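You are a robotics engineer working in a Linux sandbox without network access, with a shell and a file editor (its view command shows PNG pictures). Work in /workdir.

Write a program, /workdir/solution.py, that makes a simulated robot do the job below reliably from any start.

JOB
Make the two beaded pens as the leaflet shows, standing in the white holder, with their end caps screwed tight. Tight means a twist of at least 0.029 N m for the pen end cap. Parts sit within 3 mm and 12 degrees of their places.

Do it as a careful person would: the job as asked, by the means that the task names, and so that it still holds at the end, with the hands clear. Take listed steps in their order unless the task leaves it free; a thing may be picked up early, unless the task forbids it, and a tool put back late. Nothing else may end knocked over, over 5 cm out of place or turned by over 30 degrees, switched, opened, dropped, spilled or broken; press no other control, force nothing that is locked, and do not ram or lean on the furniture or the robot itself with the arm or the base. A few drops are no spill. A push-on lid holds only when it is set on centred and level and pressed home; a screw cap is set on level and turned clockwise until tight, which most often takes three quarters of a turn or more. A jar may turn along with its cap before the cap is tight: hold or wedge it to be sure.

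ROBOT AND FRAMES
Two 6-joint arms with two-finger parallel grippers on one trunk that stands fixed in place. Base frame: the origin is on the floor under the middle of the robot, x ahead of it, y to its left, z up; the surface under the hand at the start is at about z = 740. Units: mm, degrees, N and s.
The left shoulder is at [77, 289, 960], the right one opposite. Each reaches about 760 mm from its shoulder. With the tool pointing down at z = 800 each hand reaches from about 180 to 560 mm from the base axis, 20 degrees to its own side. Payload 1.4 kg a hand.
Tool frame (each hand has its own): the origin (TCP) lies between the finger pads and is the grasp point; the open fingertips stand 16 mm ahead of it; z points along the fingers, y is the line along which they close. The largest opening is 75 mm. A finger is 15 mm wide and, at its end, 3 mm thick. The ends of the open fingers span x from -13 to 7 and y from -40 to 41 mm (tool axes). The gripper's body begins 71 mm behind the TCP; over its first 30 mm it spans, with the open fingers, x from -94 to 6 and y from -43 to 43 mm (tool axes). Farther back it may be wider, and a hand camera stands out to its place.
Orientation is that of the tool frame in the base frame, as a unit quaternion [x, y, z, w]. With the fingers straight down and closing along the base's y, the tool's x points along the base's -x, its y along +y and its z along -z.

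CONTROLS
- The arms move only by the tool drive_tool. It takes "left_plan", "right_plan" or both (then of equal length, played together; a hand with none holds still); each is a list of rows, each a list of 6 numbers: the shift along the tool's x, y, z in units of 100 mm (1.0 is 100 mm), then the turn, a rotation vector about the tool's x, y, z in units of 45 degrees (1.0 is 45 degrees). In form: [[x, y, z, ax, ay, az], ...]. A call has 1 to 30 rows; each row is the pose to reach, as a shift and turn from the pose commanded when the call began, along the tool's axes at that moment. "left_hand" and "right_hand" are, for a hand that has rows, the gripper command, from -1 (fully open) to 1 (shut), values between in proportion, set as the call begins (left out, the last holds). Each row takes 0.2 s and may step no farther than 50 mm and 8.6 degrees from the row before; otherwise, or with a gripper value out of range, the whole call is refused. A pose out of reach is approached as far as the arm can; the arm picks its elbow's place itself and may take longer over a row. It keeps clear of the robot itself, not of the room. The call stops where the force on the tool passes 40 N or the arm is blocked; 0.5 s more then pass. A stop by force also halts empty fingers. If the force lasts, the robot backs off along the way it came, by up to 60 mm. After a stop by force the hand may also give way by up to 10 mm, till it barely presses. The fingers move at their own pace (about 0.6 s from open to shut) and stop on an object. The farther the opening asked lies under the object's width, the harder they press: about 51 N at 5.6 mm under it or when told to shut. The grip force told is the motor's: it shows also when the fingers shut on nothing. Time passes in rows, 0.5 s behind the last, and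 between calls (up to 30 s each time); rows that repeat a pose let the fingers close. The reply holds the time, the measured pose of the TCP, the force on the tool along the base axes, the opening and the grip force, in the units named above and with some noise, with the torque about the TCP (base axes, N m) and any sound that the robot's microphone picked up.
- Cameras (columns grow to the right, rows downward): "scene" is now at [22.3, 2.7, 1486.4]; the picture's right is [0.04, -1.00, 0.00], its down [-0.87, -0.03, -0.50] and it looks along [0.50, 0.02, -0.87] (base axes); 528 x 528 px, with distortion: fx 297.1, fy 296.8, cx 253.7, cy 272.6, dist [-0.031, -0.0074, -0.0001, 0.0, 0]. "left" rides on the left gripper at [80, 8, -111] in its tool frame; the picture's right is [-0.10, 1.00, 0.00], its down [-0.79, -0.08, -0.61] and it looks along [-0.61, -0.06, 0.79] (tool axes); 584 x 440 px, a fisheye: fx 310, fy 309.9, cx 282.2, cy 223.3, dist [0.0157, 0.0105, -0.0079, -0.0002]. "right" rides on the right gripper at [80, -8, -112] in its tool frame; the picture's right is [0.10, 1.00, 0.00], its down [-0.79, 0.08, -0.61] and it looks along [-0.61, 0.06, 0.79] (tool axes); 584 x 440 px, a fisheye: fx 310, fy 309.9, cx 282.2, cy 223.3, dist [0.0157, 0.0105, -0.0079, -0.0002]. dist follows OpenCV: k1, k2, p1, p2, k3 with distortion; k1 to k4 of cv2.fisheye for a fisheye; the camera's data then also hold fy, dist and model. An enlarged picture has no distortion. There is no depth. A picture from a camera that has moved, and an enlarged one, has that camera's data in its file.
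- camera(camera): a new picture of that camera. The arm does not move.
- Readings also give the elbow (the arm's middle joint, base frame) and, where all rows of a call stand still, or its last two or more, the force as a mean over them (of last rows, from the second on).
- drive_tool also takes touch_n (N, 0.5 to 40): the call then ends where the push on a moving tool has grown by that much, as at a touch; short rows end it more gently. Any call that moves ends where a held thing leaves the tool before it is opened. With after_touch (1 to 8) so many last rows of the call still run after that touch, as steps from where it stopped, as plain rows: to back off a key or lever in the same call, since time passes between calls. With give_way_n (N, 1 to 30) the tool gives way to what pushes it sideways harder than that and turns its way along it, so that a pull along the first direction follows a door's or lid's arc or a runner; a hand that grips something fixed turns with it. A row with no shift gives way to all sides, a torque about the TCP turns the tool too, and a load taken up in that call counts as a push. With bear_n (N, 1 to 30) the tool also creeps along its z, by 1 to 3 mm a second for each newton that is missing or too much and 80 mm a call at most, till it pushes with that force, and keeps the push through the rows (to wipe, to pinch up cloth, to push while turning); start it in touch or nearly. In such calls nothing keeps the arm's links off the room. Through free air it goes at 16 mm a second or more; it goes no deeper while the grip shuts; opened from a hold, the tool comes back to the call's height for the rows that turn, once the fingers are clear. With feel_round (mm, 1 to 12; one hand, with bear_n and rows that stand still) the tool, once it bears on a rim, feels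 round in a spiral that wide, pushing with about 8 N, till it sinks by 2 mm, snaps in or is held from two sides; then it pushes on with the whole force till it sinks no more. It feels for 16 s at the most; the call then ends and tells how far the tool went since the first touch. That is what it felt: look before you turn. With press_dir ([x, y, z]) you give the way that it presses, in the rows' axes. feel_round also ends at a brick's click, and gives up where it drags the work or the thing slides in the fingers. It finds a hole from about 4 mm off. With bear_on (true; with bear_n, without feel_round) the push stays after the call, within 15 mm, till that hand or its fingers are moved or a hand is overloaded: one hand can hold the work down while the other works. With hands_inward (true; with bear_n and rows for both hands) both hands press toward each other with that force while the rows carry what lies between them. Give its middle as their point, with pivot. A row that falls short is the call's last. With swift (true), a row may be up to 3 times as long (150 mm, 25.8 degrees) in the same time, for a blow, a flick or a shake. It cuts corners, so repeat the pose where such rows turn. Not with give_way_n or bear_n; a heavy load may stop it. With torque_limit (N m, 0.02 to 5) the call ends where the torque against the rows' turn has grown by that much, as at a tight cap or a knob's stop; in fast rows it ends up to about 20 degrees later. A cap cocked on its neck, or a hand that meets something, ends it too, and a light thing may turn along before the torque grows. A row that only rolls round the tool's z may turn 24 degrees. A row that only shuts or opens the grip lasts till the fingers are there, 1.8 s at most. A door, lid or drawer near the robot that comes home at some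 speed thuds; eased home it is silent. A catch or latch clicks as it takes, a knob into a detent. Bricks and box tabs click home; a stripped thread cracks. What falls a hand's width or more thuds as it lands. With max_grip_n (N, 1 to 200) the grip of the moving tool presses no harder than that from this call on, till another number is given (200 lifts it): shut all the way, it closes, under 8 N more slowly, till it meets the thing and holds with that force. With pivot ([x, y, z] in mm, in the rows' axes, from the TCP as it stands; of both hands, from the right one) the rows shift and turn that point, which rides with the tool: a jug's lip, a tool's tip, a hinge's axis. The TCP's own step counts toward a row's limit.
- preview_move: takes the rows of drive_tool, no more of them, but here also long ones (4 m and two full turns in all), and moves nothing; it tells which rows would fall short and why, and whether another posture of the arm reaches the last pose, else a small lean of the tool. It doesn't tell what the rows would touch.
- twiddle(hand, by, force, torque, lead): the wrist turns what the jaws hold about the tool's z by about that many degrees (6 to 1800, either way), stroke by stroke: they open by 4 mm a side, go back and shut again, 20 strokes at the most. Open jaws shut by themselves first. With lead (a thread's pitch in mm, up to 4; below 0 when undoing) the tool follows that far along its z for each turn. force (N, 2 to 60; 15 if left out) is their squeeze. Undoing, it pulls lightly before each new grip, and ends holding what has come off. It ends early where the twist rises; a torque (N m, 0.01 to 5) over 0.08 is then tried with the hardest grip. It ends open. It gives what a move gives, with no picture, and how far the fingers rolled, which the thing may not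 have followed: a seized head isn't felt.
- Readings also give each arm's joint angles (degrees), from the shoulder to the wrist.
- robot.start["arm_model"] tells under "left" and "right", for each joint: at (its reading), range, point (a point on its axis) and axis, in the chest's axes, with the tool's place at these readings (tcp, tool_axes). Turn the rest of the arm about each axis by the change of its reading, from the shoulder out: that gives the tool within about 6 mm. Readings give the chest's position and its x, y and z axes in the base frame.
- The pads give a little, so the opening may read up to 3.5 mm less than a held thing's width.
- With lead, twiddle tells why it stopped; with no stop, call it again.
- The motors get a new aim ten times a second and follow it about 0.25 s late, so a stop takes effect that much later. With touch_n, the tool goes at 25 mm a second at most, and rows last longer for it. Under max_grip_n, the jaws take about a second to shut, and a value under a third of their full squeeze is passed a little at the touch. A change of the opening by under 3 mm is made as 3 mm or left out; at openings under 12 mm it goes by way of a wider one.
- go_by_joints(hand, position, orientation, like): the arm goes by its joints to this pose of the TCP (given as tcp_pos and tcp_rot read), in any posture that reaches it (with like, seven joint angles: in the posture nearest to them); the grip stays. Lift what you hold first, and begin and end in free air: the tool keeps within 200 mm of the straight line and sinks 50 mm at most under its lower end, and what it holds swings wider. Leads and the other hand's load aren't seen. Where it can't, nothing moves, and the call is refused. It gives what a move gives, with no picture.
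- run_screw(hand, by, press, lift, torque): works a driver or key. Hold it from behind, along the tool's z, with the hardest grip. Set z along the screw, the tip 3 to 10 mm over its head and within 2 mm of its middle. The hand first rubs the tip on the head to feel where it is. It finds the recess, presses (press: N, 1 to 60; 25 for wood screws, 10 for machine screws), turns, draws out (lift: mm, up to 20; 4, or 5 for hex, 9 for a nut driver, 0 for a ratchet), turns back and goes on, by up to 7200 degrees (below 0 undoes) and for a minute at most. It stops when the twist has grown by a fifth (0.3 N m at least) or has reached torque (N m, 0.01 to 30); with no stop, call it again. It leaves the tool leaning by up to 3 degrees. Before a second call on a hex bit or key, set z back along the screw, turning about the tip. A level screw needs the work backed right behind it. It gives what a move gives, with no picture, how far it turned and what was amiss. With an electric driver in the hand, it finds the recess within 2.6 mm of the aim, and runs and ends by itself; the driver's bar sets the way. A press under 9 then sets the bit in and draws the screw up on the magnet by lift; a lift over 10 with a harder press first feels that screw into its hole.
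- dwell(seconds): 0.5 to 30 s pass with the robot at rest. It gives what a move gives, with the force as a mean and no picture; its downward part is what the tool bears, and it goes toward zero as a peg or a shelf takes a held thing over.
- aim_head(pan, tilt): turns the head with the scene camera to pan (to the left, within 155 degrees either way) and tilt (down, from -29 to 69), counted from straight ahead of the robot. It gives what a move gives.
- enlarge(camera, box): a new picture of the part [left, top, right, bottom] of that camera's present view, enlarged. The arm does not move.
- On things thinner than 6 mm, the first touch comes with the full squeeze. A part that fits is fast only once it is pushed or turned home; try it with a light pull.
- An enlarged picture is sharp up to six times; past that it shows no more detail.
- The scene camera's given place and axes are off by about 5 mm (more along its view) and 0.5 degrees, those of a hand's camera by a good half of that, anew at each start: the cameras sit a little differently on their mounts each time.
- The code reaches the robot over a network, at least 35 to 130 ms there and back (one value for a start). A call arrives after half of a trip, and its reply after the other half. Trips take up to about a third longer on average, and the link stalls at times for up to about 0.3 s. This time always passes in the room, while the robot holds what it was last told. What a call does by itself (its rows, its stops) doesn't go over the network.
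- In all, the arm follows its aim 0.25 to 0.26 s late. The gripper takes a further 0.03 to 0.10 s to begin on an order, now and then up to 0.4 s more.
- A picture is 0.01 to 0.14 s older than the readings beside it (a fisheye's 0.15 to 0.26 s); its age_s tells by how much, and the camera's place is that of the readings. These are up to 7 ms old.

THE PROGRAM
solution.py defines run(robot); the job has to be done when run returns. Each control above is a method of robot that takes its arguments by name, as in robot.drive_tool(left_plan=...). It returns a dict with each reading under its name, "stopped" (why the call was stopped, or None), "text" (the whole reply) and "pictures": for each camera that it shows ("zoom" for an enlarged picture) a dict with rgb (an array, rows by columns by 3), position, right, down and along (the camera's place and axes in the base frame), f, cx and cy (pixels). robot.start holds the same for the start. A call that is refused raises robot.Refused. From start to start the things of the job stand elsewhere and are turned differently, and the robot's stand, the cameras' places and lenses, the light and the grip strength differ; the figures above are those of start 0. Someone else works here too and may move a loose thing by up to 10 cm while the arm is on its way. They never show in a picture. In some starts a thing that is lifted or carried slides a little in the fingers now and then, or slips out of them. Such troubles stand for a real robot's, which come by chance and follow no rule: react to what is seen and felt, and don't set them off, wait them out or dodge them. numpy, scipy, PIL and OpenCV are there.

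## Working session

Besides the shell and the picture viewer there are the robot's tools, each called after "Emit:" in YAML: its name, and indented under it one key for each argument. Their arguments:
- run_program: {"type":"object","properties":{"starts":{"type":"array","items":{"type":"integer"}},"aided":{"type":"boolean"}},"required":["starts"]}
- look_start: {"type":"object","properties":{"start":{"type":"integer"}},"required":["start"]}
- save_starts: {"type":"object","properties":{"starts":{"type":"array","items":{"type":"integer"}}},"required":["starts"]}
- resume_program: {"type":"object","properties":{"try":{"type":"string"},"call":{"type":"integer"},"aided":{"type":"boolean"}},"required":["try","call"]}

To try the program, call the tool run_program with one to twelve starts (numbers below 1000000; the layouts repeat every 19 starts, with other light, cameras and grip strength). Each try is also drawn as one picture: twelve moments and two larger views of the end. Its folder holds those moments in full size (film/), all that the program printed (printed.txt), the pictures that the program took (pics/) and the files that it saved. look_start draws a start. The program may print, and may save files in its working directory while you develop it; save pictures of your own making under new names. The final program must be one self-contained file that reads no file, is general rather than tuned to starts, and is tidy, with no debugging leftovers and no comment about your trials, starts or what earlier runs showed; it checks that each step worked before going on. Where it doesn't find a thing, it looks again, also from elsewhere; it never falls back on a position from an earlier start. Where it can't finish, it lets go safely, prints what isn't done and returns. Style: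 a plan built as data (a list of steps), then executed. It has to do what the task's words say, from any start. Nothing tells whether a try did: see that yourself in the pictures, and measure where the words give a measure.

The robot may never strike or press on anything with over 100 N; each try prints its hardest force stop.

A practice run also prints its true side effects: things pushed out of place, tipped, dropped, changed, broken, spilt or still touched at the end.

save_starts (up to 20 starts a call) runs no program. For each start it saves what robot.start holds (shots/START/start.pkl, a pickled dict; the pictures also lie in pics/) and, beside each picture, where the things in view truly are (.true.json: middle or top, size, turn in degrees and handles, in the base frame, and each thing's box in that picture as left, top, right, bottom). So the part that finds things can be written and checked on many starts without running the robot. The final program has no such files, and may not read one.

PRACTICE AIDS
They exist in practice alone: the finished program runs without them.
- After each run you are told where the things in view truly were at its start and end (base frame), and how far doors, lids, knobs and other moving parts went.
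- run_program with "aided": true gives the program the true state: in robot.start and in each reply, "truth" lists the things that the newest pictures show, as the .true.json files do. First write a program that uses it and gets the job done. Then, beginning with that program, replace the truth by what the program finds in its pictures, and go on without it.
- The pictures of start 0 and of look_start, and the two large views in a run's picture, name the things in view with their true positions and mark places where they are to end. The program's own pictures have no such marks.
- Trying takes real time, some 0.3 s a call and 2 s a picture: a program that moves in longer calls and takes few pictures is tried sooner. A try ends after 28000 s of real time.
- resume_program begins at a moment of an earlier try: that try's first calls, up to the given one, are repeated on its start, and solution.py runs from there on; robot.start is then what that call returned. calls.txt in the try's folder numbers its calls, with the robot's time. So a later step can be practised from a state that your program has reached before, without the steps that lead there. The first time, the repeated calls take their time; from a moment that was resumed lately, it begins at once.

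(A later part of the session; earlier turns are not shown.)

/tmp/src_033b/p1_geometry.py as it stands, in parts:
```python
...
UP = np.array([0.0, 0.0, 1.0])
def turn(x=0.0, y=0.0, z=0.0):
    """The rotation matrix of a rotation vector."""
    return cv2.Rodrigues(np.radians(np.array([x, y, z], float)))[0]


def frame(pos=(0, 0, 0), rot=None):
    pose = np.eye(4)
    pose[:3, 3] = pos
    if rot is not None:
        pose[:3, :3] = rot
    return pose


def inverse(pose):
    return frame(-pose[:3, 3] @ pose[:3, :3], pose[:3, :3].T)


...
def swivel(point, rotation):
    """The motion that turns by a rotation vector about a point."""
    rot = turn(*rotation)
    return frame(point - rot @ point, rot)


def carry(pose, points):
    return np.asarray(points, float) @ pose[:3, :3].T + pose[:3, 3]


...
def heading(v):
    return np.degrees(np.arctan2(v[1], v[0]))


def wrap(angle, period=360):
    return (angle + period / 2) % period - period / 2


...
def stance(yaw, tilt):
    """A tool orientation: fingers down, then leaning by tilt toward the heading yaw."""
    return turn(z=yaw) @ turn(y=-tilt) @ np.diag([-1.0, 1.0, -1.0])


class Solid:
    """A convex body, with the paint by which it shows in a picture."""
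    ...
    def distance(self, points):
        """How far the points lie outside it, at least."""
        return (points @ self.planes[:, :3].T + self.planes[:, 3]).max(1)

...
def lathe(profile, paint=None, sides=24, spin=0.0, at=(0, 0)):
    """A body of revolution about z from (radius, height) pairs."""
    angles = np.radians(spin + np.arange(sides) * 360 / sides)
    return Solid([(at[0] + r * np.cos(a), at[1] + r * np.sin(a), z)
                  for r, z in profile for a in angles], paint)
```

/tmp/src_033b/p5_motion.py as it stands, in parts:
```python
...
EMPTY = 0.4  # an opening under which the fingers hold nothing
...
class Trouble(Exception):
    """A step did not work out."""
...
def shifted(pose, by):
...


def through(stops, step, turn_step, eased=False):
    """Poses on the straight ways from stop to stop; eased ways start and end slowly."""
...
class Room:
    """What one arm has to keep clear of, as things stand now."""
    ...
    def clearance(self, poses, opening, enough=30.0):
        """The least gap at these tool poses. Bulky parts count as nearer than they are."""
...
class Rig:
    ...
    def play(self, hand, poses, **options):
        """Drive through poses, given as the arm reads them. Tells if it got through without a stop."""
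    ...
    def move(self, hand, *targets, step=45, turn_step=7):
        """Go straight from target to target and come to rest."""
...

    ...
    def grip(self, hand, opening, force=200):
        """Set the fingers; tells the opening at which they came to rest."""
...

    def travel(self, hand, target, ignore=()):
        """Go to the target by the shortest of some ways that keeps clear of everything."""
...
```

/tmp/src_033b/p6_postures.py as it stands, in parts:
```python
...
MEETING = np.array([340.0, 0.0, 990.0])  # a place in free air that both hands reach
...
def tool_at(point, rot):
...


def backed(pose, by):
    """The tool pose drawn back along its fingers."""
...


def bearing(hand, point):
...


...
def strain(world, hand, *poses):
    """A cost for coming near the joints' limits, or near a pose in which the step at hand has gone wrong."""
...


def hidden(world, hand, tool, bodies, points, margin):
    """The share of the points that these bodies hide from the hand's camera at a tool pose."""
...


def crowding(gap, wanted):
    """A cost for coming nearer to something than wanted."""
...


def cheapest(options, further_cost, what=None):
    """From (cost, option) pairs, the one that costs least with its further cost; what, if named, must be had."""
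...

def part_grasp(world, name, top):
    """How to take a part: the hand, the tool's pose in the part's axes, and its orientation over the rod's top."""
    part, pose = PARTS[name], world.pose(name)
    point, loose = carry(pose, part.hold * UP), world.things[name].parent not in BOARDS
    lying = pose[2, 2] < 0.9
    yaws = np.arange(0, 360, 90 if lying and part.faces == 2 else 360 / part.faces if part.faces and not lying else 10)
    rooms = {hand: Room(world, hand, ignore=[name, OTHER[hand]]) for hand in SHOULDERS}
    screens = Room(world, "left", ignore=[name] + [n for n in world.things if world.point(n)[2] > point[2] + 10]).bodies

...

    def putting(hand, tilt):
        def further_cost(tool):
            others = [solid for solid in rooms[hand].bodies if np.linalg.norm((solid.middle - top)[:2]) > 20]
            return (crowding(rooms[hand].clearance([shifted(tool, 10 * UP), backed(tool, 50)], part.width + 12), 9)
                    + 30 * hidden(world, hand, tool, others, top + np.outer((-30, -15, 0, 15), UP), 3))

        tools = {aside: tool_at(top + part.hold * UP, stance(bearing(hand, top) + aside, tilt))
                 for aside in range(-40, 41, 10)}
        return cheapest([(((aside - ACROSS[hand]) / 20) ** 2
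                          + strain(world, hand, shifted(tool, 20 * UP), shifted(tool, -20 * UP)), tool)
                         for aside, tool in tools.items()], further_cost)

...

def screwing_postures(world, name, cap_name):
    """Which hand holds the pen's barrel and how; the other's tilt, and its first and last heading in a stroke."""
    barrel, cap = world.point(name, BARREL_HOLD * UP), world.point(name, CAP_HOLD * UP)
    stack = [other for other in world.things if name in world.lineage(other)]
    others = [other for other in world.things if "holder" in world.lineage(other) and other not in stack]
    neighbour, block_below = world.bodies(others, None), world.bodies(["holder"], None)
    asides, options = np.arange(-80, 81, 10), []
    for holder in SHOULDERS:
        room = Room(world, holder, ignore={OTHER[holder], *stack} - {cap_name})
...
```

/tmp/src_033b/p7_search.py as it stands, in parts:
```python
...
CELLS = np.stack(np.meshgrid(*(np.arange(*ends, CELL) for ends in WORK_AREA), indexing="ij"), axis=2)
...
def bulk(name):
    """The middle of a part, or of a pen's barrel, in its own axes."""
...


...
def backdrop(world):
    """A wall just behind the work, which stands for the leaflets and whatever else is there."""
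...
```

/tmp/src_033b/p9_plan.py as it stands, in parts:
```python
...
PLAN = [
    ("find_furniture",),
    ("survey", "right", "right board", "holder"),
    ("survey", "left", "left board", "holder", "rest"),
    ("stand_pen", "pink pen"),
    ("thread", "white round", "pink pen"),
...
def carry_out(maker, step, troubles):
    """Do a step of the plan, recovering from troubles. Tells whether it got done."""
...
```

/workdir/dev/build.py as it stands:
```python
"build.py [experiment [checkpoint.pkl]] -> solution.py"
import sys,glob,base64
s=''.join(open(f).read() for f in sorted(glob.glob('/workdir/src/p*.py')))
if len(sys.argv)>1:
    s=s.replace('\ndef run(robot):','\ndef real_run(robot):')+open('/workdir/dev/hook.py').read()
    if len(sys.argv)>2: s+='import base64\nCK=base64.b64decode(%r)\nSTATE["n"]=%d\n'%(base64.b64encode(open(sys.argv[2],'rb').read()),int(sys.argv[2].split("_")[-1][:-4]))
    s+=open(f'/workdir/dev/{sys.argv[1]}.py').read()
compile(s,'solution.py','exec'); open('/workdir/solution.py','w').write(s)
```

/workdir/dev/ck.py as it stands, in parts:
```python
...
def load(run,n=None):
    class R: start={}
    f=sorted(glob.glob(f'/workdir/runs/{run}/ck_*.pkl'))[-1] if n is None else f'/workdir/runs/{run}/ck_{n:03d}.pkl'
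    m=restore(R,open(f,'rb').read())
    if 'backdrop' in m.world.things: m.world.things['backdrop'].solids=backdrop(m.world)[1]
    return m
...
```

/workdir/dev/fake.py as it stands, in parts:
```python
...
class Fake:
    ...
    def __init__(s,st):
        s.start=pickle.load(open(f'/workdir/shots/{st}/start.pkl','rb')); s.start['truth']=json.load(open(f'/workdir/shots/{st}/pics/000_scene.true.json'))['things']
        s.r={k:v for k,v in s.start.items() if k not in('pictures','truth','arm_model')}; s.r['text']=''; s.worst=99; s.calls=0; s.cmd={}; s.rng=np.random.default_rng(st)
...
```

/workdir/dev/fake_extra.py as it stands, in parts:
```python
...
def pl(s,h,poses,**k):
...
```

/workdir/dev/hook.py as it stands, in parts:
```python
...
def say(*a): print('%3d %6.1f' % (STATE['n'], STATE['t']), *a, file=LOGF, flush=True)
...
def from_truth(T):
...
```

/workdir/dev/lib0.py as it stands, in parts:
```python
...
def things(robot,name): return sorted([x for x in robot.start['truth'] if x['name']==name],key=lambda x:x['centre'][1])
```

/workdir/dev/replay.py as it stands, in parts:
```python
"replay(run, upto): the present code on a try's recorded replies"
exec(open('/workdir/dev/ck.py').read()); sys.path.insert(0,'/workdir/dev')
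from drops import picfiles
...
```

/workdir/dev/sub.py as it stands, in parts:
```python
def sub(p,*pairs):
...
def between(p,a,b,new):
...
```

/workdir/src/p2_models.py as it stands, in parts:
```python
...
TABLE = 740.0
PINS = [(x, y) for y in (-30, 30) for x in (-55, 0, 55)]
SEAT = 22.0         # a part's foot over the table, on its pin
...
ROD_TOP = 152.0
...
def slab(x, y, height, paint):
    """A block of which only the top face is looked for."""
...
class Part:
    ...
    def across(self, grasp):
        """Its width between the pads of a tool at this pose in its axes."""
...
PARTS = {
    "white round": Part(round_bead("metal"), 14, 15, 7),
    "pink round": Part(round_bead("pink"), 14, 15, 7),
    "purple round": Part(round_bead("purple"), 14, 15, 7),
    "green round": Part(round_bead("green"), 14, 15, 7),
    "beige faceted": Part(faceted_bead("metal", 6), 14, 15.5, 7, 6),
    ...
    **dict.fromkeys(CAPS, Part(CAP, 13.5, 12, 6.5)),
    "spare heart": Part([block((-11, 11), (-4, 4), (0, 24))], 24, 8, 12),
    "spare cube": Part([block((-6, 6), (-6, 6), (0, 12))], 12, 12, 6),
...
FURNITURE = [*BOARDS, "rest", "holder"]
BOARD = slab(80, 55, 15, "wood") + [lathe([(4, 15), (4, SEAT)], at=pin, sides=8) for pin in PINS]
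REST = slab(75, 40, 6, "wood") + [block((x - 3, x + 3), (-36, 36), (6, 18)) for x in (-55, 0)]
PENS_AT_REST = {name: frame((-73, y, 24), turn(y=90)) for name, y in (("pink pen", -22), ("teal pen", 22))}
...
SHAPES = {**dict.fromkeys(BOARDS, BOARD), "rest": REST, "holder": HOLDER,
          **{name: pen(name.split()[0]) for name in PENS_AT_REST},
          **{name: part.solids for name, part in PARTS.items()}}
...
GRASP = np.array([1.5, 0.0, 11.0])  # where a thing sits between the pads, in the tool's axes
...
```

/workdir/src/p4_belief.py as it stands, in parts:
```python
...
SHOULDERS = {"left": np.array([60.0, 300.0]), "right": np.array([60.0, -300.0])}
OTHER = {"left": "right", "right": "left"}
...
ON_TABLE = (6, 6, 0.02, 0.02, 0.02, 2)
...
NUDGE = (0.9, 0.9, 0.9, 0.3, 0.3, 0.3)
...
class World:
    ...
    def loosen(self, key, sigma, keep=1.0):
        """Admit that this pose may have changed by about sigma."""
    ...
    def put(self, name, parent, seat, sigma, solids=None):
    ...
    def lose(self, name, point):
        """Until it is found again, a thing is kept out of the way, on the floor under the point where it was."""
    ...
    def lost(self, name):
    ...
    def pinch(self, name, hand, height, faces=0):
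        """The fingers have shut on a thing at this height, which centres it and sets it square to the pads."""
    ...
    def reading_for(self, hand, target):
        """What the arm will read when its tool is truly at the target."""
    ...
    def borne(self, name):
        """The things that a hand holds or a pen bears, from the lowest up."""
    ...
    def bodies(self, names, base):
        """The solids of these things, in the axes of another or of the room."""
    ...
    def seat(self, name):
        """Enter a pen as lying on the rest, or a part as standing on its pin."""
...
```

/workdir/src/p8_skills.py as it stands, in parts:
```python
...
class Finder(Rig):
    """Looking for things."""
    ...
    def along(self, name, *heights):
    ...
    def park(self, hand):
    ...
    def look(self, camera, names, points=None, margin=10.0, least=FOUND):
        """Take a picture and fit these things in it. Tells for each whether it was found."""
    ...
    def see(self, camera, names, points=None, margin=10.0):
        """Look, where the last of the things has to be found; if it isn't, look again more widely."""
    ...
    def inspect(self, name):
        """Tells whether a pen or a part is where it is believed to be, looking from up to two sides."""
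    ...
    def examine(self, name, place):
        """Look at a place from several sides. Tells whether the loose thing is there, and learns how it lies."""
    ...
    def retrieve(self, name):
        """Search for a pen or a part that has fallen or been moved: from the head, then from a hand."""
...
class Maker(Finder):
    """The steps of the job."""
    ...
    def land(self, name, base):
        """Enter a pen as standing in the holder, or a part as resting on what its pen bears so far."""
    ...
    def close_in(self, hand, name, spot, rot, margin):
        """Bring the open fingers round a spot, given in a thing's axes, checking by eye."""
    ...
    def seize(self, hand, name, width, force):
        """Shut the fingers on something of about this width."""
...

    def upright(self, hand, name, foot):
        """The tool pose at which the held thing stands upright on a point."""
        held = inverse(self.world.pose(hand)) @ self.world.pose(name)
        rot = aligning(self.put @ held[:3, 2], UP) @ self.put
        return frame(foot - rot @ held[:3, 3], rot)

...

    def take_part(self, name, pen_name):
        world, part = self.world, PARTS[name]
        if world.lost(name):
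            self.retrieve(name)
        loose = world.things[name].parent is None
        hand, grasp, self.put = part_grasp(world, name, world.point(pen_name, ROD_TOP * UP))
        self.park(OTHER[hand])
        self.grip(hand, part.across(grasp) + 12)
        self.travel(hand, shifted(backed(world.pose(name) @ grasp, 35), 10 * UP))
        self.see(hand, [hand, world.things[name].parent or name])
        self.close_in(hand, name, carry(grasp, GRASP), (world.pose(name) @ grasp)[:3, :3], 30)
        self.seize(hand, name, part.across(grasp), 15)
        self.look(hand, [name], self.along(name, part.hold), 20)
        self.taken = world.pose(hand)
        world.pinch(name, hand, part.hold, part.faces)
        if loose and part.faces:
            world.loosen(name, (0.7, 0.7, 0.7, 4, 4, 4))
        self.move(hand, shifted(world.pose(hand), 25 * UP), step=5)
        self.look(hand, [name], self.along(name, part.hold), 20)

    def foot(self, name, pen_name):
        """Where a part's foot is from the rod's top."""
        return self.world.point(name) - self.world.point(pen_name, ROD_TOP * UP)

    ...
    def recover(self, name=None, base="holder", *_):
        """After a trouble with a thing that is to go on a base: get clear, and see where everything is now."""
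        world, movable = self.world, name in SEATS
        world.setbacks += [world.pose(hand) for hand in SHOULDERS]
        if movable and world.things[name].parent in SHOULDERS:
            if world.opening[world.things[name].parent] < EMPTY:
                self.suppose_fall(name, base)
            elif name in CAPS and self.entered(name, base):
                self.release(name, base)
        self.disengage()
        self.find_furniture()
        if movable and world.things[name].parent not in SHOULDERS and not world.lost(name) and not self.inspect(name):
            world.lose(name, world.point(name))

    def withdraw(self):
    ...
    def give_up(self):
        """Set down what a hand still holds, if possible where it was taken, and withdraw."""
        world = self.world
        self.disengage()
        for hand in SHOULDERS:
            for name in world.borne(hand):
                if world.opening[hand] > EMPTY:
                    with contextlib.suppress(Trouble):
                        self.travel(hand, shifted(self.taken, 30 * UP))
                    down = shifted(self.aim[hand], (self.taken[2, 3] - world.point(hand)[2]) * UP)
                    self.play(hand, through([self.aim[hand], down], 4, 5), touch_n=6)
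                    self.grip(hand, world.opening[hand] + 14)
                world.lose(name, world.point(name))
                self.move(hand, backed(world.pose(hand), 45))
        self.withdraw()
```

```bash
cd /workdir; python3 dev/drops.py | cut -c1-170; cat dev/x9.py 2>/dev/null | head -50; ls dev/x*.py; grep -l DROP dev/x*.py
```

```text
0 024_start0 pink pen 42 [46, 49] True ([587.0, 55.0, 746.0], 90, 8.0)
1 024_start0 green round 69 [73, 76] False ([446.0, 217.0, 763.0], 0, -81.0)
2 024_start0 orange faceted 97 [101, 104] False None
3 024_start0 yellow flower 124 [128, 131] True ([475.0, 98.0, 792.0], 0, -42.0)
4 024_start1 teal pen None [] None None
5 024_start18 pink pen 36 [40, 43] True ([379.0, 170.0, 758.0], 79, -88.0)
6 024_start18 pink round 62 [66, 69] True ([508.0, -79.0, 763.0], 180, 66.0)
7 024_start18 left cap 89 [93, 96] True ([495.0, 287.0, 763.0], 0, -72.0)
8 024_start18 white round 117 [121, 124] True ([552.0, 185.0, 747.0], 0, -89.0)
9 024_start2 teal pen 36 [40, 43] True ([605.0, 84.0, 746.0], 90, -121.0)
10 024_start2 green round 62 [66, 69] False ([467.0, 294.0, 763.0], 0, -76.0)
11 024_start2 right cap 89 [93, 96] True ([498.0, 118.0, 783.0], 54, -82.0)
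12 024_start2 left cap 114 [118, 121] True ([431.0, 124.0, 746.0], 90, -4.0)
13 024_start3 pink pen 43 [47, 50] True ([502.0, 189.0, 746.0], 90, -35.0)
14 024_start3 purple round 71 [75, 78] False ([431.0, -203.0, 763.0], 0, -76.0)
15 024_start3 right cap 98 [102, 105] True ([457.0, -147.0, 746.0], 90, -73.0)
16 024_start3 blue star 127 [131, 134] True ([504.0, 52.0, 792.0], 0, -124.0)
17 024_start4 teal pen 39 [43, 46] True ([465.0, -48.0, 750.0], 96, -135.0)
18 024_start4 white round 65 [69, 72] True ([500.0, 165.0, 763.0], 90, 156.0)
19 024_start4 orange faceted 100 [104, 107] False ([515.0, -13.0, 787.0], 180, 26.0)
20 024_start4 left cap 126 [130, 133] True ([490.0, 114.0, 763.0], 0, -81.0)
21 024_start40 teal pen 40 [44, 47] True ([395.0, 156.0, 761.0], 98, 23.0)
22 024_start40 green round 65 [69, 72] True ([432.0, 308.0, 747.0], 90, -162.0)
23 024_start40 orange faceted 95 [99, 102] False ([520.0, 182.0, 747.0], 0, -87.0)
24 024_start40 right cap 126 [130, 133] True ([498.0, 117.0, 783.0], 44, -92.0)
25 024_start5 teal pen 36 [40, 43] False ([541.0, 23.0, 786.0], 90, -133.0)
26 024_start5 purple round 62 [66, 69] False ([515.0, -241.0, 763.0], 64, 174.0)
27 024_start5 left cap 93 [97, 100] False ([472.0, 298.0, 763.0], 0, -95.0)
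28 024_start5 right cap 120 [124, 127] True ([491.0, -195.0, 762.0], 90, -21.0)
29 024_start6 purple round 61 [65, 68] False ([420.0, -58.0, 763.0], 0, -123.0)
30 024_start6 right cap 87 [91, 94] False ([436.0, -50.0, 763.0], 0, -131.0)
31 024_start7 pink pen 41 [45, 48] True ([451.0, -18.0, 759.0], 78, 79.0)
32 024_start7 white round 67 [71, 74] True ([545.0, 169.0, 747.0], 64, -119.0)
33 024_start7 beige faceted 93 [97, 100] True ([369.0, -106.0, 747.0], 180, 166.0)
34 024_start8 pink pen 39 [43, 46] True ([309.0, 61.0, 743.0], 105, 58.0)
35 024_start8 green round 64 [68, 71] False ([448.0, 238.0, 763.0], 0, -110.0)
36 024_start8 right cap 90 [94, 97] True ([497.0, -211.0, 762.0], 90, 153.0)
37 024_start8 left cap 116 [120, 123] True ([465.0, 93.0, 747.0], 0, -119.0)
38 024_start9 teal pen 36 [40, 43] False ([370.0, 134.0, 746.0], 90, -146.0)
39 024_start9 green round 62 [66, 69] True ([417.0, 204.0, 763.0], 0, -98.0)
40 024_start9 right cap 95 [99, 102] True ([471.0, 47.0, 747.0], 0, -70.0)
41 024_start9 white round 120 [124, 127] True ([413.0, 114.0, 747.0], 90, -17.0)
dev/x1.py
dev/x10.py
dev/x11.py
dev/x12.py
dev/x2.py
dev/x3.py
dev/x4.py
dev/x5.py
dev/x6.py
dev/x7.py
dev/x8.py
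dev/x7.py
```

```bash
cd /workdir; python3 - <<'EOF'
import cv2,numpy as np,glob
fs=[f'shots/{s}/pics/000_scene.png' for s in (0,3,8,11,14,17)]
ims=[cv2.imread(f)[60:460] for f in fs]
cv2.imwrite('/tmp/m0.png',np.vstack([np.hstack(ims[:3]),np.hstack(ims[3:])]))
import json
for s in range(19):
    T=json.load(open(f'shots/{s}/pics/000_scene.true.json'))['things']
    print(s,[(t['name'][-6:],[int(a) for a in t['centre'][:2]],int(t['yaw'])) for t in T if t['name'] in('pen holder','pen rest','pin board')])
print(set(t['name'] for t in T))
EOF
```

```text
0 [('holder', [479, 38], 88), ('n rest', [374, 39], -94), (' board', [471, 265], -68), (' board', [382, -196], -79)]
1 [('holder', [485, 76], -110), (' board', [380, -154], -69), ('n rest', [357, 72], -96)]
2 [('holder', [488, 78], 78)]
3 [('holder', [518, 49], -111), ('n rest', [370, 62], -99), (' board', [378, -198], -80)]
4 [('holder', [544, -31], 109), (' board', [492, 189], -95)]
5 [('holder', [509, 40], 113), ('n rest', [378, -2], -101), (' board', [483, -206], -89)]
6 [('holder', [517, 18], 133), (' board', [378, -103], -138), ('n rest', [336, 52], -150)]
7 [('holder', [564, 39], -75), (' board', [498, -165], -112), ('n rest', [404, 45], -73)]
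8 [('holder', [551, -87], -8), (' board', [457, 238], -100)]
9 [('holder', [505, 85], -8), ('n rest', [346, 45], -77), (' board', [413, 267], -79)]
10 [('holder', [553, 49], -84), ('n rest', [397, 16], -76), (' board', [508, 302], -76)]
11 [('holder', [447, 63], -81), ('n rest', [300, 47], -76), (' board', [413, -166], -106)]
12 [('holder', [496, 100], -79), (' board', [372, -160], -83), ('n rest', [335, 36], -89)]
13 [('holder', [554, 18], -56), ('n rest', [418, -12], -92), (' board', [528, -253], -97)]
14 [('holder', [501, 84], 45), (' board', [437, 309], -98), ('n rest', [345, 55], -103)]
15 [('holder', [505, 110], -56), ('n rest', [348, 96], -81)]
16 [('holder', [473, 72], -73), (' board', [336, -147], -80), ('n rest', [314, 43], -59)]
17 [('holder', [520, 76], 100), ('n rest', [350, 56], -106), (' board', [426, -161], -110)]
18 [('holder', [547, 96], -102)]
{'faceted bead', 'pen holder', 'star bead', 'flower bead', 'cube bead', 'beadable pen', 'pen end cap', 'round bead', 'long divider', 'short divider'}
```

View /tmp/m0.png

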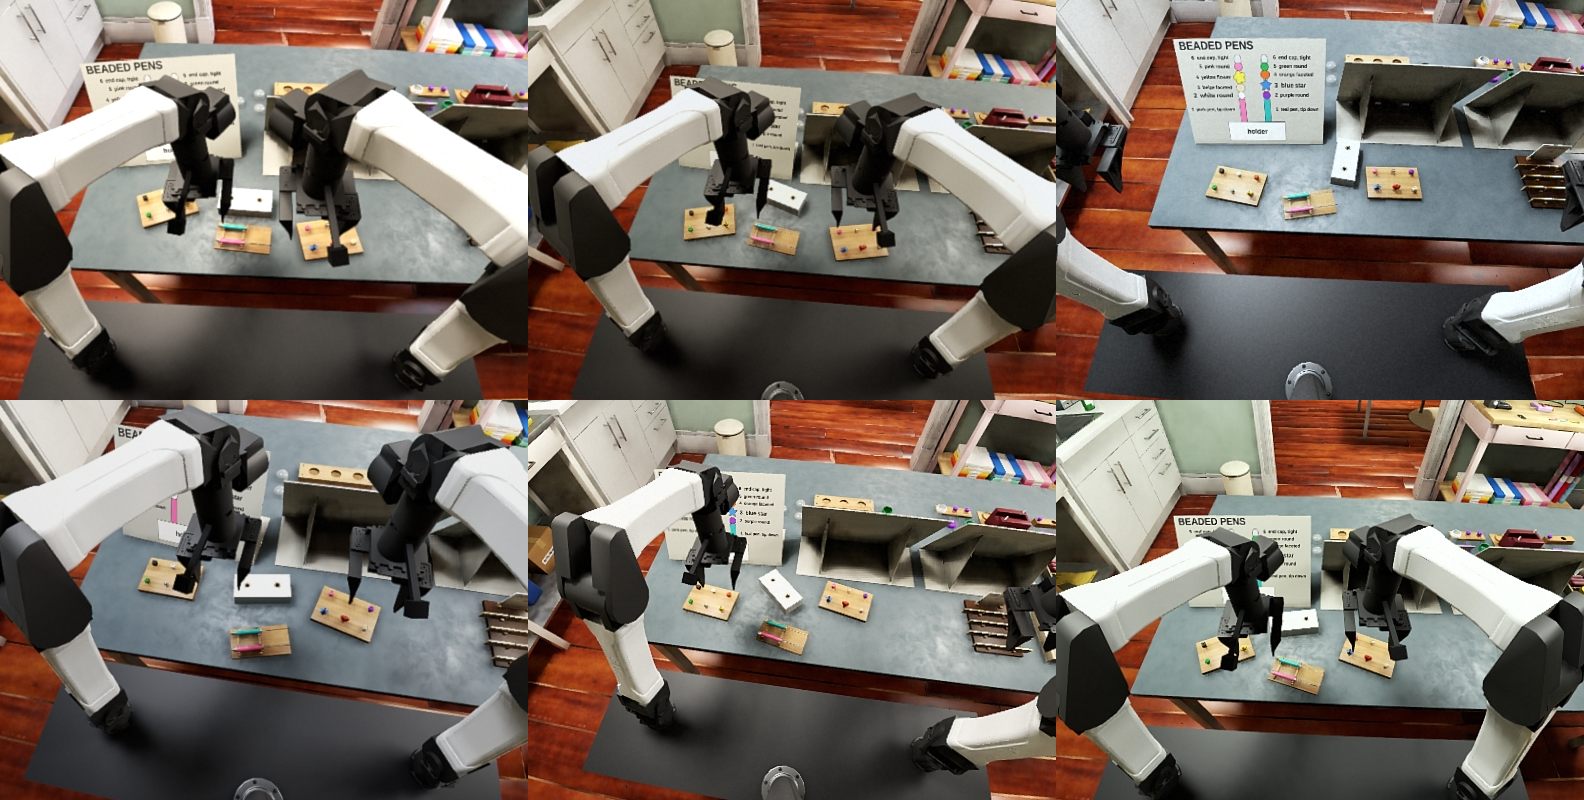

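```bash
cd /workdir; cat > /tmp/e3.py <<'EOF'
exec(open('/workdir/dev/sub.py').read())
sub('p2_models.py',("""BOARD = slab(80, 55, 15, "wood") + [lathe([(4, 15), (4, SEAT)], at=pin, sides=8) for pin in PINS]
""","""BOARD = slab(80, 55, 15, "wood") + [lathe([(r, low), (r, high)], at=pin, sides=8) for pin in PINS
                                    for r, low, high in ((5.2, 15, SEAT), (2.2, SEAT, SEAT + 8))]
"""))
between('p6_postures.py','def part_grasp(','    def putting(hand, tilt):','''def approach_cost(world, name, spare):
    """For a hand, a tool pose and a width between the pads: a cost for being cramped or blind in taking a part.

    The fingers may graze what a loose part rests on, but have to pass all else with a gap to spare.
    """
    point = world.point(name, PARTS[name].hold * UP)
    rooms = {hand: Room(world, hand, ignore=[name, OTHER[hand]]) for hand in SHOULDERS}
    screens = Room(world, "left", ignore=[name] + [n for n in world.things if world.point(n)[2] > point[2] + 10]).bodies

    def cost(hand, tool, width):
        if world.things[name].parent:
            gap = rooms[hand].clearance([tool, backed(tool, 30)], width + 12)
        else:
            way = [backed(shifted(tool, 2 * UP), back) for back in (0, 6, 14, 30)]
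            gap = min(rooms[hand].clearance(poses, width + more)
                      for poses, more in ((way, 12), (way[:1], 6), (way[:1], 0))) - spare
        return crowding(gap, 4) + 20 * hidden(world, hand, tool, screens, point + np.outer((-5, 5), UP), 3)

    return cost


def part_grasp(world, name, top):
    """How to take a part: the hand, the tool's pose in the part's axes, and its orientation over the rod's top."""
    part, pose = PARTS[name], world.pose(name)
    point, loose = carry(pose, part.hold * UP), world.things[name].parent is None
    lying = pose[2, 2] < 0.9
    yaws = np.arange(0, 360, 90 if lying and part.faces == 2 else 360 / part.faces if part.faces and not lying else 10)
    rooms = {hand: Room(world, hand, ignore=[name, OTHER[hand]]) for hand in SHOULDERS}
    approach = approach_cost(world, name, 1)

    def taking(hand, tilt):
        options = []
        for yaw in yaws:
            grasp = backed(tool_at(part.hold * UP, stance(yaw, tilt)), 1.5 * loose)
            tool = pose @ grasp
            options.append(((wrap(heading(tool[:, 1]) - 90 - bearing(hand, point)) / 30) ** 2
                            + strain(world, hand, tool, shifted(tool, 25 * UP)), grasp))
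        return cheapest(options, lambda grasp: approach(hand, pose @ grasp, part.across(grasp)))

''')
sub('p6_postures.py',('''def screwing_postures(''','''def rescue_grasp(world, name):
    """How to take a loose part in any way: the hand, the tool's pose and the width between the pads."""
    points = np.vstack([solid.points for solid in world.bodies([name], None)])
    approach, options = approach_cost(world, name, -1), []
    for hand, yaw, tilt in itertools.product(SHOULDERS, range(0, 360, 10), range(-20, 41, 15)):
        tool = backed(tool_at(world.point(name, bulk(name)), stance(yaw, tilt)), 1.5)
        width = np.ptp(points @ tool[:3, 1])
        cost = 5 * width + (tilt / 15) ** 2 + strain(world, hand, tool, shifted(tool, 30 * UP))
        options.append((cost, (hand, tool, width)))
    return cheapest(options, lambda option: approach(*option), "the " + name)[1]


def free_place(world, hand, name, tool):
    """The tool pose that sets a part, taken in this one, on the table amid the furniture, its foot toward the arm."""
    room, axis = Room(world, hand, ignore=[name, OTHER[hand]]), world.pose(name)[:3, 2]
    area = Solid(np.vstack([world.bodies([other], None)[1].points for other in FURNITURE]))
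    spots = np.pad(CELLS[::4, ::4].reshape(-1, 2), ((0, 0), (0, 1)), constant_values=TABLE + 0.1)
    spots = spots[area.distance(spots) < 0]
    free = np.min([solid.distance(spots) for solid in room.bodies], axis=0)
    spot = spots[np.argmax(np.minimum(free, 45) - np.abs(cdist(spots[:, :2], [SHOULDERS[hand]])[:, 0] - 370) / 8)]
    bottom = min(solid.points[:, 2].min() for solid in world.bodies([name], None))
    there, options = shifted(tool, spot - np.r_[world.point(name, bulk(name))[:2], bottom]), []
    for spin in range(0, 360, 10):
        pose = swivel(spot, spin * UP) @ there
        askew = wrap(heading(axis) + spin - bearing(hand, spot)) * np.hypot(*axis[:2])
        options.append(((askew / 20) ** 2 + strain(world, hand, pose, shifted(pose, 30 * UP)), pose))
    return cheapest(options, lambda pose: crowding(room.clearance([shifted(pose, 10 * UP), backed(pose, 45)], 35), 10),
                    "setting down the " + name)[1]


def screwing_postures('''))
between('p8_skills.py','    def take_part(','    def foot(','''    def pick(self, hand, name, grasp, width):
        """Shut the fingers on a part, with the tool at this pose in the part's axes."""
        world = self.world
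        self.park(OTHER[hand])
        self.grip(hand, width + 12)
        self.travel(hand, shifted(backed(world.pose(name) @ grasp, 35), 10 * UP))
        self.see(hand, [hand, world.things[name].parent or name])
        self.close_in(hand, name, carry(grasp, GRASP), (world.pose(name) @ grasp)[:3, :3], 30)
        self.seize(hand, name, width, 15)
        self.look(hand, [name], self.along(name, PARTS[name].hold), 20)
        self.taken = world.pose(hand)

    def reposition(self, name):
        """Move a loose part that lies awkwardly to a free place, and see how it lies there."""
        world = self.world
        hand, tool, width = rescue_grasp(world, name)
        place = free_place(world, hand, name, tool)
        self.pick(hand, name, inverse(world.pose(name)) @ tool, width)
        world.put(name, hand, inverse(world.pose(hand)) @ world.pose(name), NUDGE)
        self.set_down(hand, name, place)
        if not self.examine(name, frame(world.point(name, bulk(name)) * [1, 1, 0] + (TABLE + 7) * UP)):
            self.retrieve(name)

    def take_part(self, name, pen_name):
        world, part = self.world, PARTS[name]
        top, loose = world.point(pen_name, ROD_TOP * UP), world.lost(name)
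        if loose:
            self.retrieve(name)
            try:
                part_grasp(world, name, top)
            except Trouble:
                self.reposition(name)
        hand, grasp, self.put = part_grasp(world, name, top)
        self.pick(hand, name, grasp, part.across(grasp))
        world.pinch(name, hand, part.hold, part.faces)
        if loose and part.faces:
            world.loosen(name, (0.7, 0.7, 0.7, 4, 4, 4))
        self.move(hand, shifted(world.pose(hand), 25 * UP), step=5)
        self.look(hand, [name], self.along(name, part.hold), 20)

''')
sub('p8_skills.py',
('''    def upright(self, hand, name, foot):''','''    def set_down(self, hand, name, tool):
        """Lower a held thing to a tool pose, or to its height where that can't be reached, and let go."""
        world = self.world
        with contextlib.suppress(Trouble):
            self.move(hand, shifted(world.pose(hand), 25 * UP), step=5)
            self.travel(hand, shifted(tool, 30 * UP))
        if world.opening[hand] > EMPTY:
            down = shifted(self.aim[hand], (tool[2, 3] - 3 - world.point(hand)[2]) * UP)
            self.play(hand, through([self.aim[hand], down], 4, 5) + [down], touch_n=6)
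            self.grip(hand, world.opening[hand] + 12)
        world.lose(name, world.point(name, bulk(name)))
        self.move(hand, backed(world.pose(hand), 45), step=12)

    def upright(self, hand, name, foot):'''),
('''        if movable and world.things[name].parent not in SHOULDERS and not world.lost(name) and not self.inspect(name):
            world.lose(name, world.point(name))
''','''        if movable and world.things[name].parent not in SHOULDERS:
            if not (world.things[name].parent and self.inspect(name)):
                world.lose(name, world.point(name))
'''),
('''                if world.opening[hand] > EMPTY:
                    with contextlib.suppress(Trouble):
                        self.travel(hand, shifted(self.taken, 30 * UP))
                    down = shifted(self.aim[hand], (self.taken[2, 3] - world.point(hand)[2]) * UP)
                    self.play(hand, through([self.aim[hand], down], 4, 5), touch_n=6)
                    self.grip(hand, world.opening[hand] + 14)
                world.lose(name, world.point(name))
                self.move(hand, backed(world.pose(hand), 45))
''','''                self.set_down(hand, name, self.taken)
'''))
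EOF
python3 /tmp/e3.py; python3 dev/build.py x8; cat dev/x7.py; cat dev/x10.py dev/x11.py
```

```text
def main(robot):
    m=Maker(robot); W=m.world
    seed=int(abs(robot.start['left_tcp_pos'][0]*10+robot.start['pictures']['scene']['f']*1000))%100000; rng=np.random.default_rng(seed)
    for skill,*a in PLAN[:3]: getattr(m,skill)(*a)
    checkpoint(m,'surveyed')
    things=[rng.choice(['white round','pink round','purple round','green round']),rng.choice(['beige faceted','orange faceted','left cap','right cap']),rng.choice(['blue star','yellow flower','left cap','right cap','white round'])]
    things=list(dict.fromkeys(str(t) for t in things))
    overview=lambda: m.picture("scene", [(*corner, TABLE) for corner in itertools.product(*WORK_AREA)], 0)
    prev=None
    for name in [str(rng.choice(['pink pen','teal pen']))]+things:
      try:
        before=robot.camera(camera='scene')['truth']
        top=W.point('holder',m.hole('pink pen'))
        if name in PARTS:
            old=W.things['pink pen']; W.things['pink pen']=Thing('holder',frame((*m.hole('pink pen')[:2],HOLE_FLOOR)),old.solids)
            try: m.take_part(name,'pink pen')
            finally: W.things['pink pen']=old
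            top=top+134*UP
        else: m.take_pen(name); top=top+20*UP
        hand=W.things[name].parent
        way=[]; mv=m.move; m.move=lambda h,*t,**k: way.extend(t); aim=m.aim[hand]
        try: m.travel(hand,m.upright(hand,name,top))
        finally: del m.move; m.aim[hand]=aim
        poses=through([aim]+[W.reading_for(hand,t) for t in way],45,7,eased=True)
        k=int(np.clip(rng.choice([0.15,0.3,0.5,0.75,1.0])*len(poses),1,len(poses)-(name not in PARTS)*4))
        m.play(hand,poses[:k]); w=W.opening[hand]
        say('DROP',name,k,len(poses),W.point(name))
        print('DROP',name,'%d/%d'%(k,len(poses)),W.point(name).round(),end=' ')
        m.play(hand,(poses[k:k+2] or poses[-1:]),max_grip_n=200,**{hand+'_hand':1-2*(w+8)/75})
        W.put(name,None,frame((0,0,-500)),np.zeros(6))
        robot.dwell(seconds=1.5)
        m.move(hand,shifted(W.pose(hand),20*UP))
        for h in SHOULDERS: m.park(h)
        checkpoint(m,'dropped '+name); overview(); after=REC[-1][2]['truth']; after=robot.camera(camera='scene')['truth']
        new=[t for t in after if 'leaflet' not in t['name'] and min([np.linalg.norm(np.array(t['centre'])-b['centre']) for b in before if b['name']==t['name']] or [99])>3]
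        say('NEW',new); print([(t['name'],t['centre'],t.get('tilt')) for t in new])
        new=[t for t in new if t['name'].split()[-1] in('bead','cap','pen')]
        if not new or new[0]['centre'][2]<730: continue
        c=np.array(new[0]['centre'],float); m.picture('scene',[c],100); h=nearer_hand(c); mg=30 if name in PARTS else 100
        for off in (-35,35):
            m.travel(h,vantage(W,h,[c],190,60,(bearing(h,c)+off,)))
            checkpoint(m,'view '+name); m.picture(h); m.picture(h,[c],mg)
      except Trouble as e:
        say('TROUBLE',e); print(name,e)
        for h in SHOULDERS: m.aim[h]=W.read_pose[h]
        if any(W.borne(h) for h in SHOULDERS): break
exec(open('/dev/null').read())
_co=carry_out
def carry_out(m,step,tr):
    r=_co(m,step,tr); checkpoint(m,' '.join(step)); return r
_T=Trouble.__init__
def _ti(s,*a): say('TROUBLE',*a); _T(s,*a)
Trouble.__init__=_ti
def main(robot):
    m=restore(robot,CK); W=m.world; name='teal pen'
    hand,hold,grasp,m.put=pen_grasp(W,name,W.point('holder',m.hole(name))); m.taken=W.pose(name)@grasp
    resync(m); m.aim=dict(W.read_pose); say(hand,hold)
    W.put(name,hand,inverse(backed(grasp,4)),np.zeros(6)); W.pinch(name,hand,hold)
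    m.grip(hand,0)
    for step in PLAN[10:11]: print(step,carry_out(m,step,(Trouble,)))
def main(robot):
    m=Maker(robot); W=m.world; m.find_furniture()
    out=[]
    for k,(pos,yaw,tilt) in enumerate([((430,-200,860),15,0),((430,-200,860),-70,0),((470,-190,900),15,50),((430,-140,860),80,25)]):
        m.travel('right',frame(pos,stance(yaw,tilt)))
        wrist=carry(W.pose('right'),(-44,0,-170))
        best=None
        for x,y,z,yw,tl in itertools.product((250,300,350,400),(50,100,150),(900,950,1000,1050),range(-100,-30,10),(60,70,80,90)):
            p=frame((x,y,z),stance(yw,tl))
            if joint_margin(W,'left',[p])<5: continue
            cam=p@W.things['left camera'].seat; d=wrist-cam[:3,3]
            c=np.degrees(np.arccos(unit(d)@cam[:3,2]))+abs(np.linalg.norm(d)-300)/10+abs(wrap(heading(d)+75))
            if best is None or c<best[0]: best=(c,p)
        say(best); m.travel('left',best[1])
        v=m.picture('left'); checkpoint(m,'k'); out.append(STATE['n'])
        v=m.picture('scene',[wrist],130); checkpoint(m,'k'); out.append(STATE['n'])
        m.park('left')
    print(out)
```

```bash
cd /workdir; cat > dev/x13.py <<'EOF'
# forced slips: every part of one pen falls once on its way
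def kind(name): return 'pen' if 'pen' in name else 'cap' if 'cap' in name else name.split()[1]
def truth_of(W,name):
    T=[r for r in REC if r[2].get('truth')][-1][2]['truth']; c=W.point(name,bulk(name))
    T=[t for t in T if kind(name) in t['name'].split() and 'holder' not in t['name'] and 'rest' not in t['name'] and 'leaflet' not in t['name']]
    if not T: return 'none'
    t=min(T,key=lambda t:np.linalg.norm(t['centre']-c)); a=W.pose(name)[:3,2]
    return 'true %s tilt %s yaw %s | off %s tilt %.0f heading %.0f'%(t['centre'],t['tilt'],t['yaw'],(t['centre']-c).round(1),np.degrees(np.arccos(a[2])),heading(a))
_ex=Finder.examine
def examine(s,name,place):
    r=_ex(s,name,place)
    if r: say('EXAMINED',name,truth_of(s.world,name)); checkpoint(s,'examined')
    return r
Finder.examine=examine
def forced(m,rng,todo):
    W=m.world; tv=m.travel
    def travel(hand,target,**k):
        held=[n for n in W.borne(hand) if n in todo]
        if not held or traceback.extract_stack()[-2].name!='bring': return tv(hand,target,**k)
        name=held[0]; todo.remove(name); way=[]; m.move=lambda h,*t,**k: way.extend(t); aim=m.aim[hand]
        try: tv(hand,target)
        finally: del m.move; m.aim[hand]=aim
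        poses=through([aim]+[W.reading_for(hand,t) for t in way],45,7,eased=True)
        n=int(np.clip(rng.uniform(0.1,0.75)*len(poses),1,len(poses)-4))
        m.play(hand,poses[:n]); say('DROP',name,n,len(poses),W.point(name))
        m.play(hand,poses[n:n+3],max_grip_n=200,**{hand+'_hand':1-2*(W.opening[hand]+8)/75}); m.grip(hand,0,15)
        checkpoint(m,'dropped'); raise Trouble('the %s slipped out'%name)
    m.travel=travel
_ck=checkpoint
def checkpoint(m,tag):
    t=vars(m).pop('travel',None); _ck(m,tag)
    if t: m.travel=t
def main(robot):
    global ATTEMPTS
    ATTEMPTS=4
    m=Maker(robot); W=m.world; tr=(Trouble,robot.Refused,np.linalg.LinAlgError)
    seed=int(abs(robot.start['left_tcp_pos'][0]*10+robot.start['pictures']['scene']['f']*1000))%100000; rng=np.random.default_rng(seed)
    steps=PLAN[3:9] if seed%2 else PLAN[10:16]
    forced(m,rng,[s[1] for s in steps[1:]])
    for step in PLAN[:3]+steps:
        if not carry_out(m,step,tr):
            print('FAILED',step); say('FAILED',step)
            if step[0]!='thread': return
            carry_out(m,('give_up',),tr); W.lose(step[1],np.array([0,2000,0.]))
    m.withdraw()
EOF
python3 dev/build.py x8; (timeout 560 python3 dev/fake.py 0 7 12 > /tmp/f1.txt 2>&1 & timeout 560 python3 dev/fake.py 4 9 16 > /tmp/f2.txt 2>&1; wait); cat /tmp/f1.txt /tmp/f2.txt | cut -c1-200
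cat > /tmp/t_rescue.py <<'EOF'
exec(open('/workdir/dev/ck.py').read())
import time
m=load('033_start125',498); W=m.world; rng=np.random.default_rng(0)
top=W.point('teal pen',ROD_TOP*UP)
for name,pos,rot in [('right cap',(427,-79,746),turn(z=y)@turn(y=90)) for y in range(0,360,60)]+[('spare heart',None,None)][:0]:
    W.put(name,None,frame(pos,rot)@frame(-bulk(name)),NUDGE); t=time.time()
    try: h,g,p=part_grasp(W,name,top); print(name,'axis heading %.0f'%heading(rot[:,2]),'direct',h,'%.1fs'%(time.time()-t))
    except Trouble as e:
        t1=time.time(); h,tool,w=rescue_grasp(W,name); pl=free_place(W,h,name,tool); new=pl@inverse(tool)@W.pose(name)
        print(name,'axis heading %.0f'%heading(rot[:,2]),'rescue',h,'w %.1f'%w,'tool',tool[:3,2],'to',new[:3,3],'heading %.0f'%heading(new[:3,2]),'%.1fs %.1fs'%(t1-t,time.time()-t1))
        W.put(name,None,new,NUDGE)
        try: h,g,p=part_grasp(W,name,top); print('    then direct',h,p[:,2])
        except Trouble as e: print('    ',e)
EOF
python3 /tmp/t_rescue.py
```

```text
   LIMIT left -1 1/3 ['tighten', 'move', 'drive'] [ 28.  58.  29.  84.  58. -77.]
Both pens are made.
0 margin -1 calls 282 pics 99 sim 551 cpu 49  []
   LIMIT left -2 1/2 ['tighten', 'move', 'drive'] [ 17.  65.  28.  64.  37. -57.]
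Both pens are made.
7 margin -2 calls 283 pics 98 sim 556 cpu 43  [('screwing the cap of the teal pen', 69)]
Both pens are made.
12 margin 7 calls 293 pics 99 sim 569 cpu 39  []
Both pens are made.
4 margin 12 calls 279 pics 98 sim 568 cpu 38  [('screwing the cap of the teal pen', 28)]
Both pens are made.
9 margin 12 calls 277 pics 97 sim 564 cpu 38  [('the blue star', 26)]
Both pens are made.
16 margin 11 calls 276 pics 97 sim 570 cpu 37  []
right cap axis heading 0 rescue right w 14.4 tool [ 0.03  0.17 -0.98] to [318.83 -88.34 746.1 ] heading 40 0.8s 1.2s
    then direct left [ 0.68 -0.7  -0.22]
right cap axis heading 60 rescue right w 13.1 tool [ 0.06  0.16 -0.98] to [318.83 -88.34 746.1 ] heading 40 2.0s 0.6s
    then direct left [ 0.68 -0.7  -0.22]
right cap axis heading 120 rescue right w 15.2 tool [ 0.03  0.17 -0.98] to [318.83 -88.34 746.1 ] heading 40 1.9s 1.4s
    then direct left [ 0.68 -0.7  -0.22]
right cap axis heading 180 rescue right w 14.4 tool [ 0.03  0.17 -0.98] to [318.83 -88.34 746.1 ] heading 40 1.0s 1.2s
    then direct left [ 0.68 -0.7  -0.22]
right cap axis heading -120 rescue right w 13.1 tool [ 0.06  0.16 -0.98] to [325.17 -90.65 746.1 ] heading 100 1.0s 0.6s
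    then direct right [ 0.64  0.74 -0.22]
right cap axis heading -60 rescue right w 15.2 tool [ 0.03  0.17 -0.98] to [317.25 -84.   746.1 ] heading 0 1.8s 1.4s
    then direct right [ 0.64  0.74 -0.22]
```

```bash
cd /workdir; python3 - <<'EOF'
exec(open('/workdir/dev/sub.py').read())
sub('p6_postures.py',("""    spot = spots[np.argmax(np.minimum(free, 45) - np.abs(cdist(spots[:, :2], [SHOULDERS[hand]])[:, 0] - 370) / 8)]
""","""    spot = spots[np.argmax(np.minimum(free, 45) - np.linalg.norm((spots - MEETING)[:, :2], axis=1) / 10)]
"""),("""        askew = wrap(heading(axis) + spin - bearing(hand, spot)) * np.hypot(*axis[:2])
""","""        askew = wrap(heading(axis) + spin) * np.hypot(*axis[:2])
"""),("its foot toward the arm.","its foot to the robot."))
EOF
cat > /tmp/t_rescue.py <<'EOF'
exec(open('/workdir/dev/ck.py').read())
import time,collections
class R: pass
C=collections.Counter()
for st in map(int,sys.argv[1:]):
    r=R(); r.start=pickle.load(open(f'/workdir/shots/{st}/start.pkl','rb')); T=json.load(open(f'/workdir/shots/{st}/pics/000_scene.true.json'))['things']
    m=Maker(r); W=m.world; rng=np.random.default_rng(st)
    for n,p in from_truth(T).items(): W.put(n,None,p,ON_TABLE)
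    p,so=backdrop(W); W.put('backdrop',None,p,np.zeros(6),so)
    m.land('pink pen','holder')
    for name,pn,rot0 in [('left cap','pink pen',turn(y=90)),('yellow flower','pink pen',turn(x=90)),('pink round','pink pen',turn(y=50)),('beige faceted','pink pen',np.eye(3)),('right cap','teal pen',turn(y=90)),('blue star','teal pen',turn(x=90)),('green round','teal pen',turn(y=90)),('right cap','teal pen',np.eye(3))]:
        if pn=='teal pen': m.land(pn,'holder')
        W.seat(name); a=W.point(name); top=W.point(pn,ROD_TOP*UP); W.lose(name,a); bodies=Room(W,'left').bodies
        while True:
            pos=a+(top-a)*rng.uniform(0.1,1)+rng.normal(0,20,3); rot=turn(z=rng.uniform(0,360))@rot0
            pts=np.vstack([s.points for s in SHAPES[name]]); pts=(pts-bulk(name))@rot.T; low=-pts[:,2].min()
            z=max([TABLE]+[W.bodies([f],None)[0].points[:,2].max() for f in FURNITURE if W.bodies([f],None)[1].distance(np.array([[*pos[:2],TABLE+3]]))[0]<0]); pos[2]=z+low+0.05
            if min(s.distance(np.r_[pts+pos,[pos]]).min() for s in bodies)>-0.2: break
        W.put(name,None,frame(pos,rot)@frame(-bulk(name)),NUDGE); res='direct'
        try: part_grasp(W,name,top)
        except Trouble as e:
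            try:
                res='no rescue'; h,tool,w=rescue_grasp(W,name); res='no place'; pl=free_place(W,h,name,tool); new=pl@inverse(tool)@W.pose(name)
                W.put(name,None,new,NUDGE); res='no direct after'; part_grasp(W,name,top); res='rescued'
            except Trouble as e: print(st,name,pos,'%.0f'%heading(rot[:,2]),res,W.point(name),'%.0f'%heading(W.pose(name)[:3,2]),flush=True)
        C[name,res]+=1; W.seat(name)
for k in sorted(C): print(k,C[k])
EOF
(timeout 570 python3 /tmp/t_rescue.py 0 1 2 3 4 5 6 7 8 9 > /tmp/f1.txt 2>&1 & timeout 570 python3 /tmp/t_rescue.py 10 11 12 13 14 15 16 17 18 > /tmp/f2.txt 2>&1; wait); cat /tmp/f1.txt /tmp/f2.txt | cut -c1-200
```

```text
0 right cap [482.58 -47.56 746.8 ] 0 no rescue [482.58 -47.56 740.05] 0
2 beige faceted [529.21  62.68 747.05] 0 no rescue [529.21  62.68 740.05] 0
2 green round [513.93  52.82 787.55] -111 no rescue [516.4   59.37 787.55] -111
4 pink round [567.    -6.39 787.54] -6 no rescue [561.67  -5.86 783.04] -6
4 right cap [ 551.81 -114.65  746.05] 179 no rescue [ 558.56 -114.74  746.05] 179
5 left cap [463.48 115.06 746.05] 19 no direct after [449.63 -50.24 746.1 ] 19
5 yellow flower [471.03 167.23 744.85] -90 no direct after [445.58 -53.95 744.9 ] 30
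6 left cap [572.75  63.42 746.05] -117 no direct after [440.35 125.68 746.1 ] -57
7 green round [567.99  14.06 787.55] -93 no rescue [568.35  21.05 787.55] -93
8 yellow flower [446.87 120.3  744.85] -157 no direct after [ 385.93 -114.53  744.9 ] 33
8 blue star [ 548.22 -110.19  784.85] 9 no direct after [ 384.68 -111.99  744.9 ] 19
8 right cap [579.33 -87.51 786.8 ] 0 no rescue [579.33 -87.51 780.05] 0
('beige faceted', 'direct') 8
('beige faceted', 'no rescue') 1
('beige faceted', 'rescued') 1
('blue star', 'direct') 2
('blue star', 'no direct after') 1
('blue star', 'rescued') 7
('green round', 'direct') 4
('green round', 'no rescue') 2
('green round', 'rescued') 4
('left cap', 'direct') 4
('left cap', 'no direct after') 2
('left cap', 'rescued') 4
('pink round', 'direct') 6
('pink round', 'no rescue') 1
('pink round', 'rescued') 3
('right cap', 'direct') 6
('right cap', 'no rescue') 3
('right cap', 'rescued') 11
('yellow flower', 'direct') 1
('yellow flower', 'no direct after') 2
('yellow flower', 'rescued') 7
12 right cap [466.31 -13.48 746.05] 23 no direct after [414.35   8.31 746.1 ] 33
12 blue star [488.34  36.51 784.85] -11 no direct after [408.    12.21 744.9 ] -1
12 green round [465.28 100.84 787.55] 48 no direct after [415.35   6.77 747.6 ] 48
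13 right cap [584.35  19.2  786.05] 11 no rescue [577.73  17.93 786.05] 11
13 blue star [531.3  -54.93 744.85] 108 no direct after [384.26 110.48 744.9 ] -12
16 green round [487.04  79.2  787.55] 21 no rescue [480.5   76.71 787.55] 21
('beige faceted', 'direct') 9
('blue star', 'direct') 5
('blue star', 'no direct after') 2
('blue star', 'rescued') 2
('green round', 'no direct after') 1
('green round', 'no rescue') 1
('green round', 'rescued') 7
('left cap', 'direct') 3
('left cap', 'rescued') 6
('pink round', 'direct') 8
('pink round', 'rescued') 1
('right cap', 'direct') 9
('right cap', 'no direct after') 1
('right cap', 'no rescue') 1
('right cap', 'rescued') 7
('yellow flower', 'direct') 3
('yellow flower', 'rescued') 6
```

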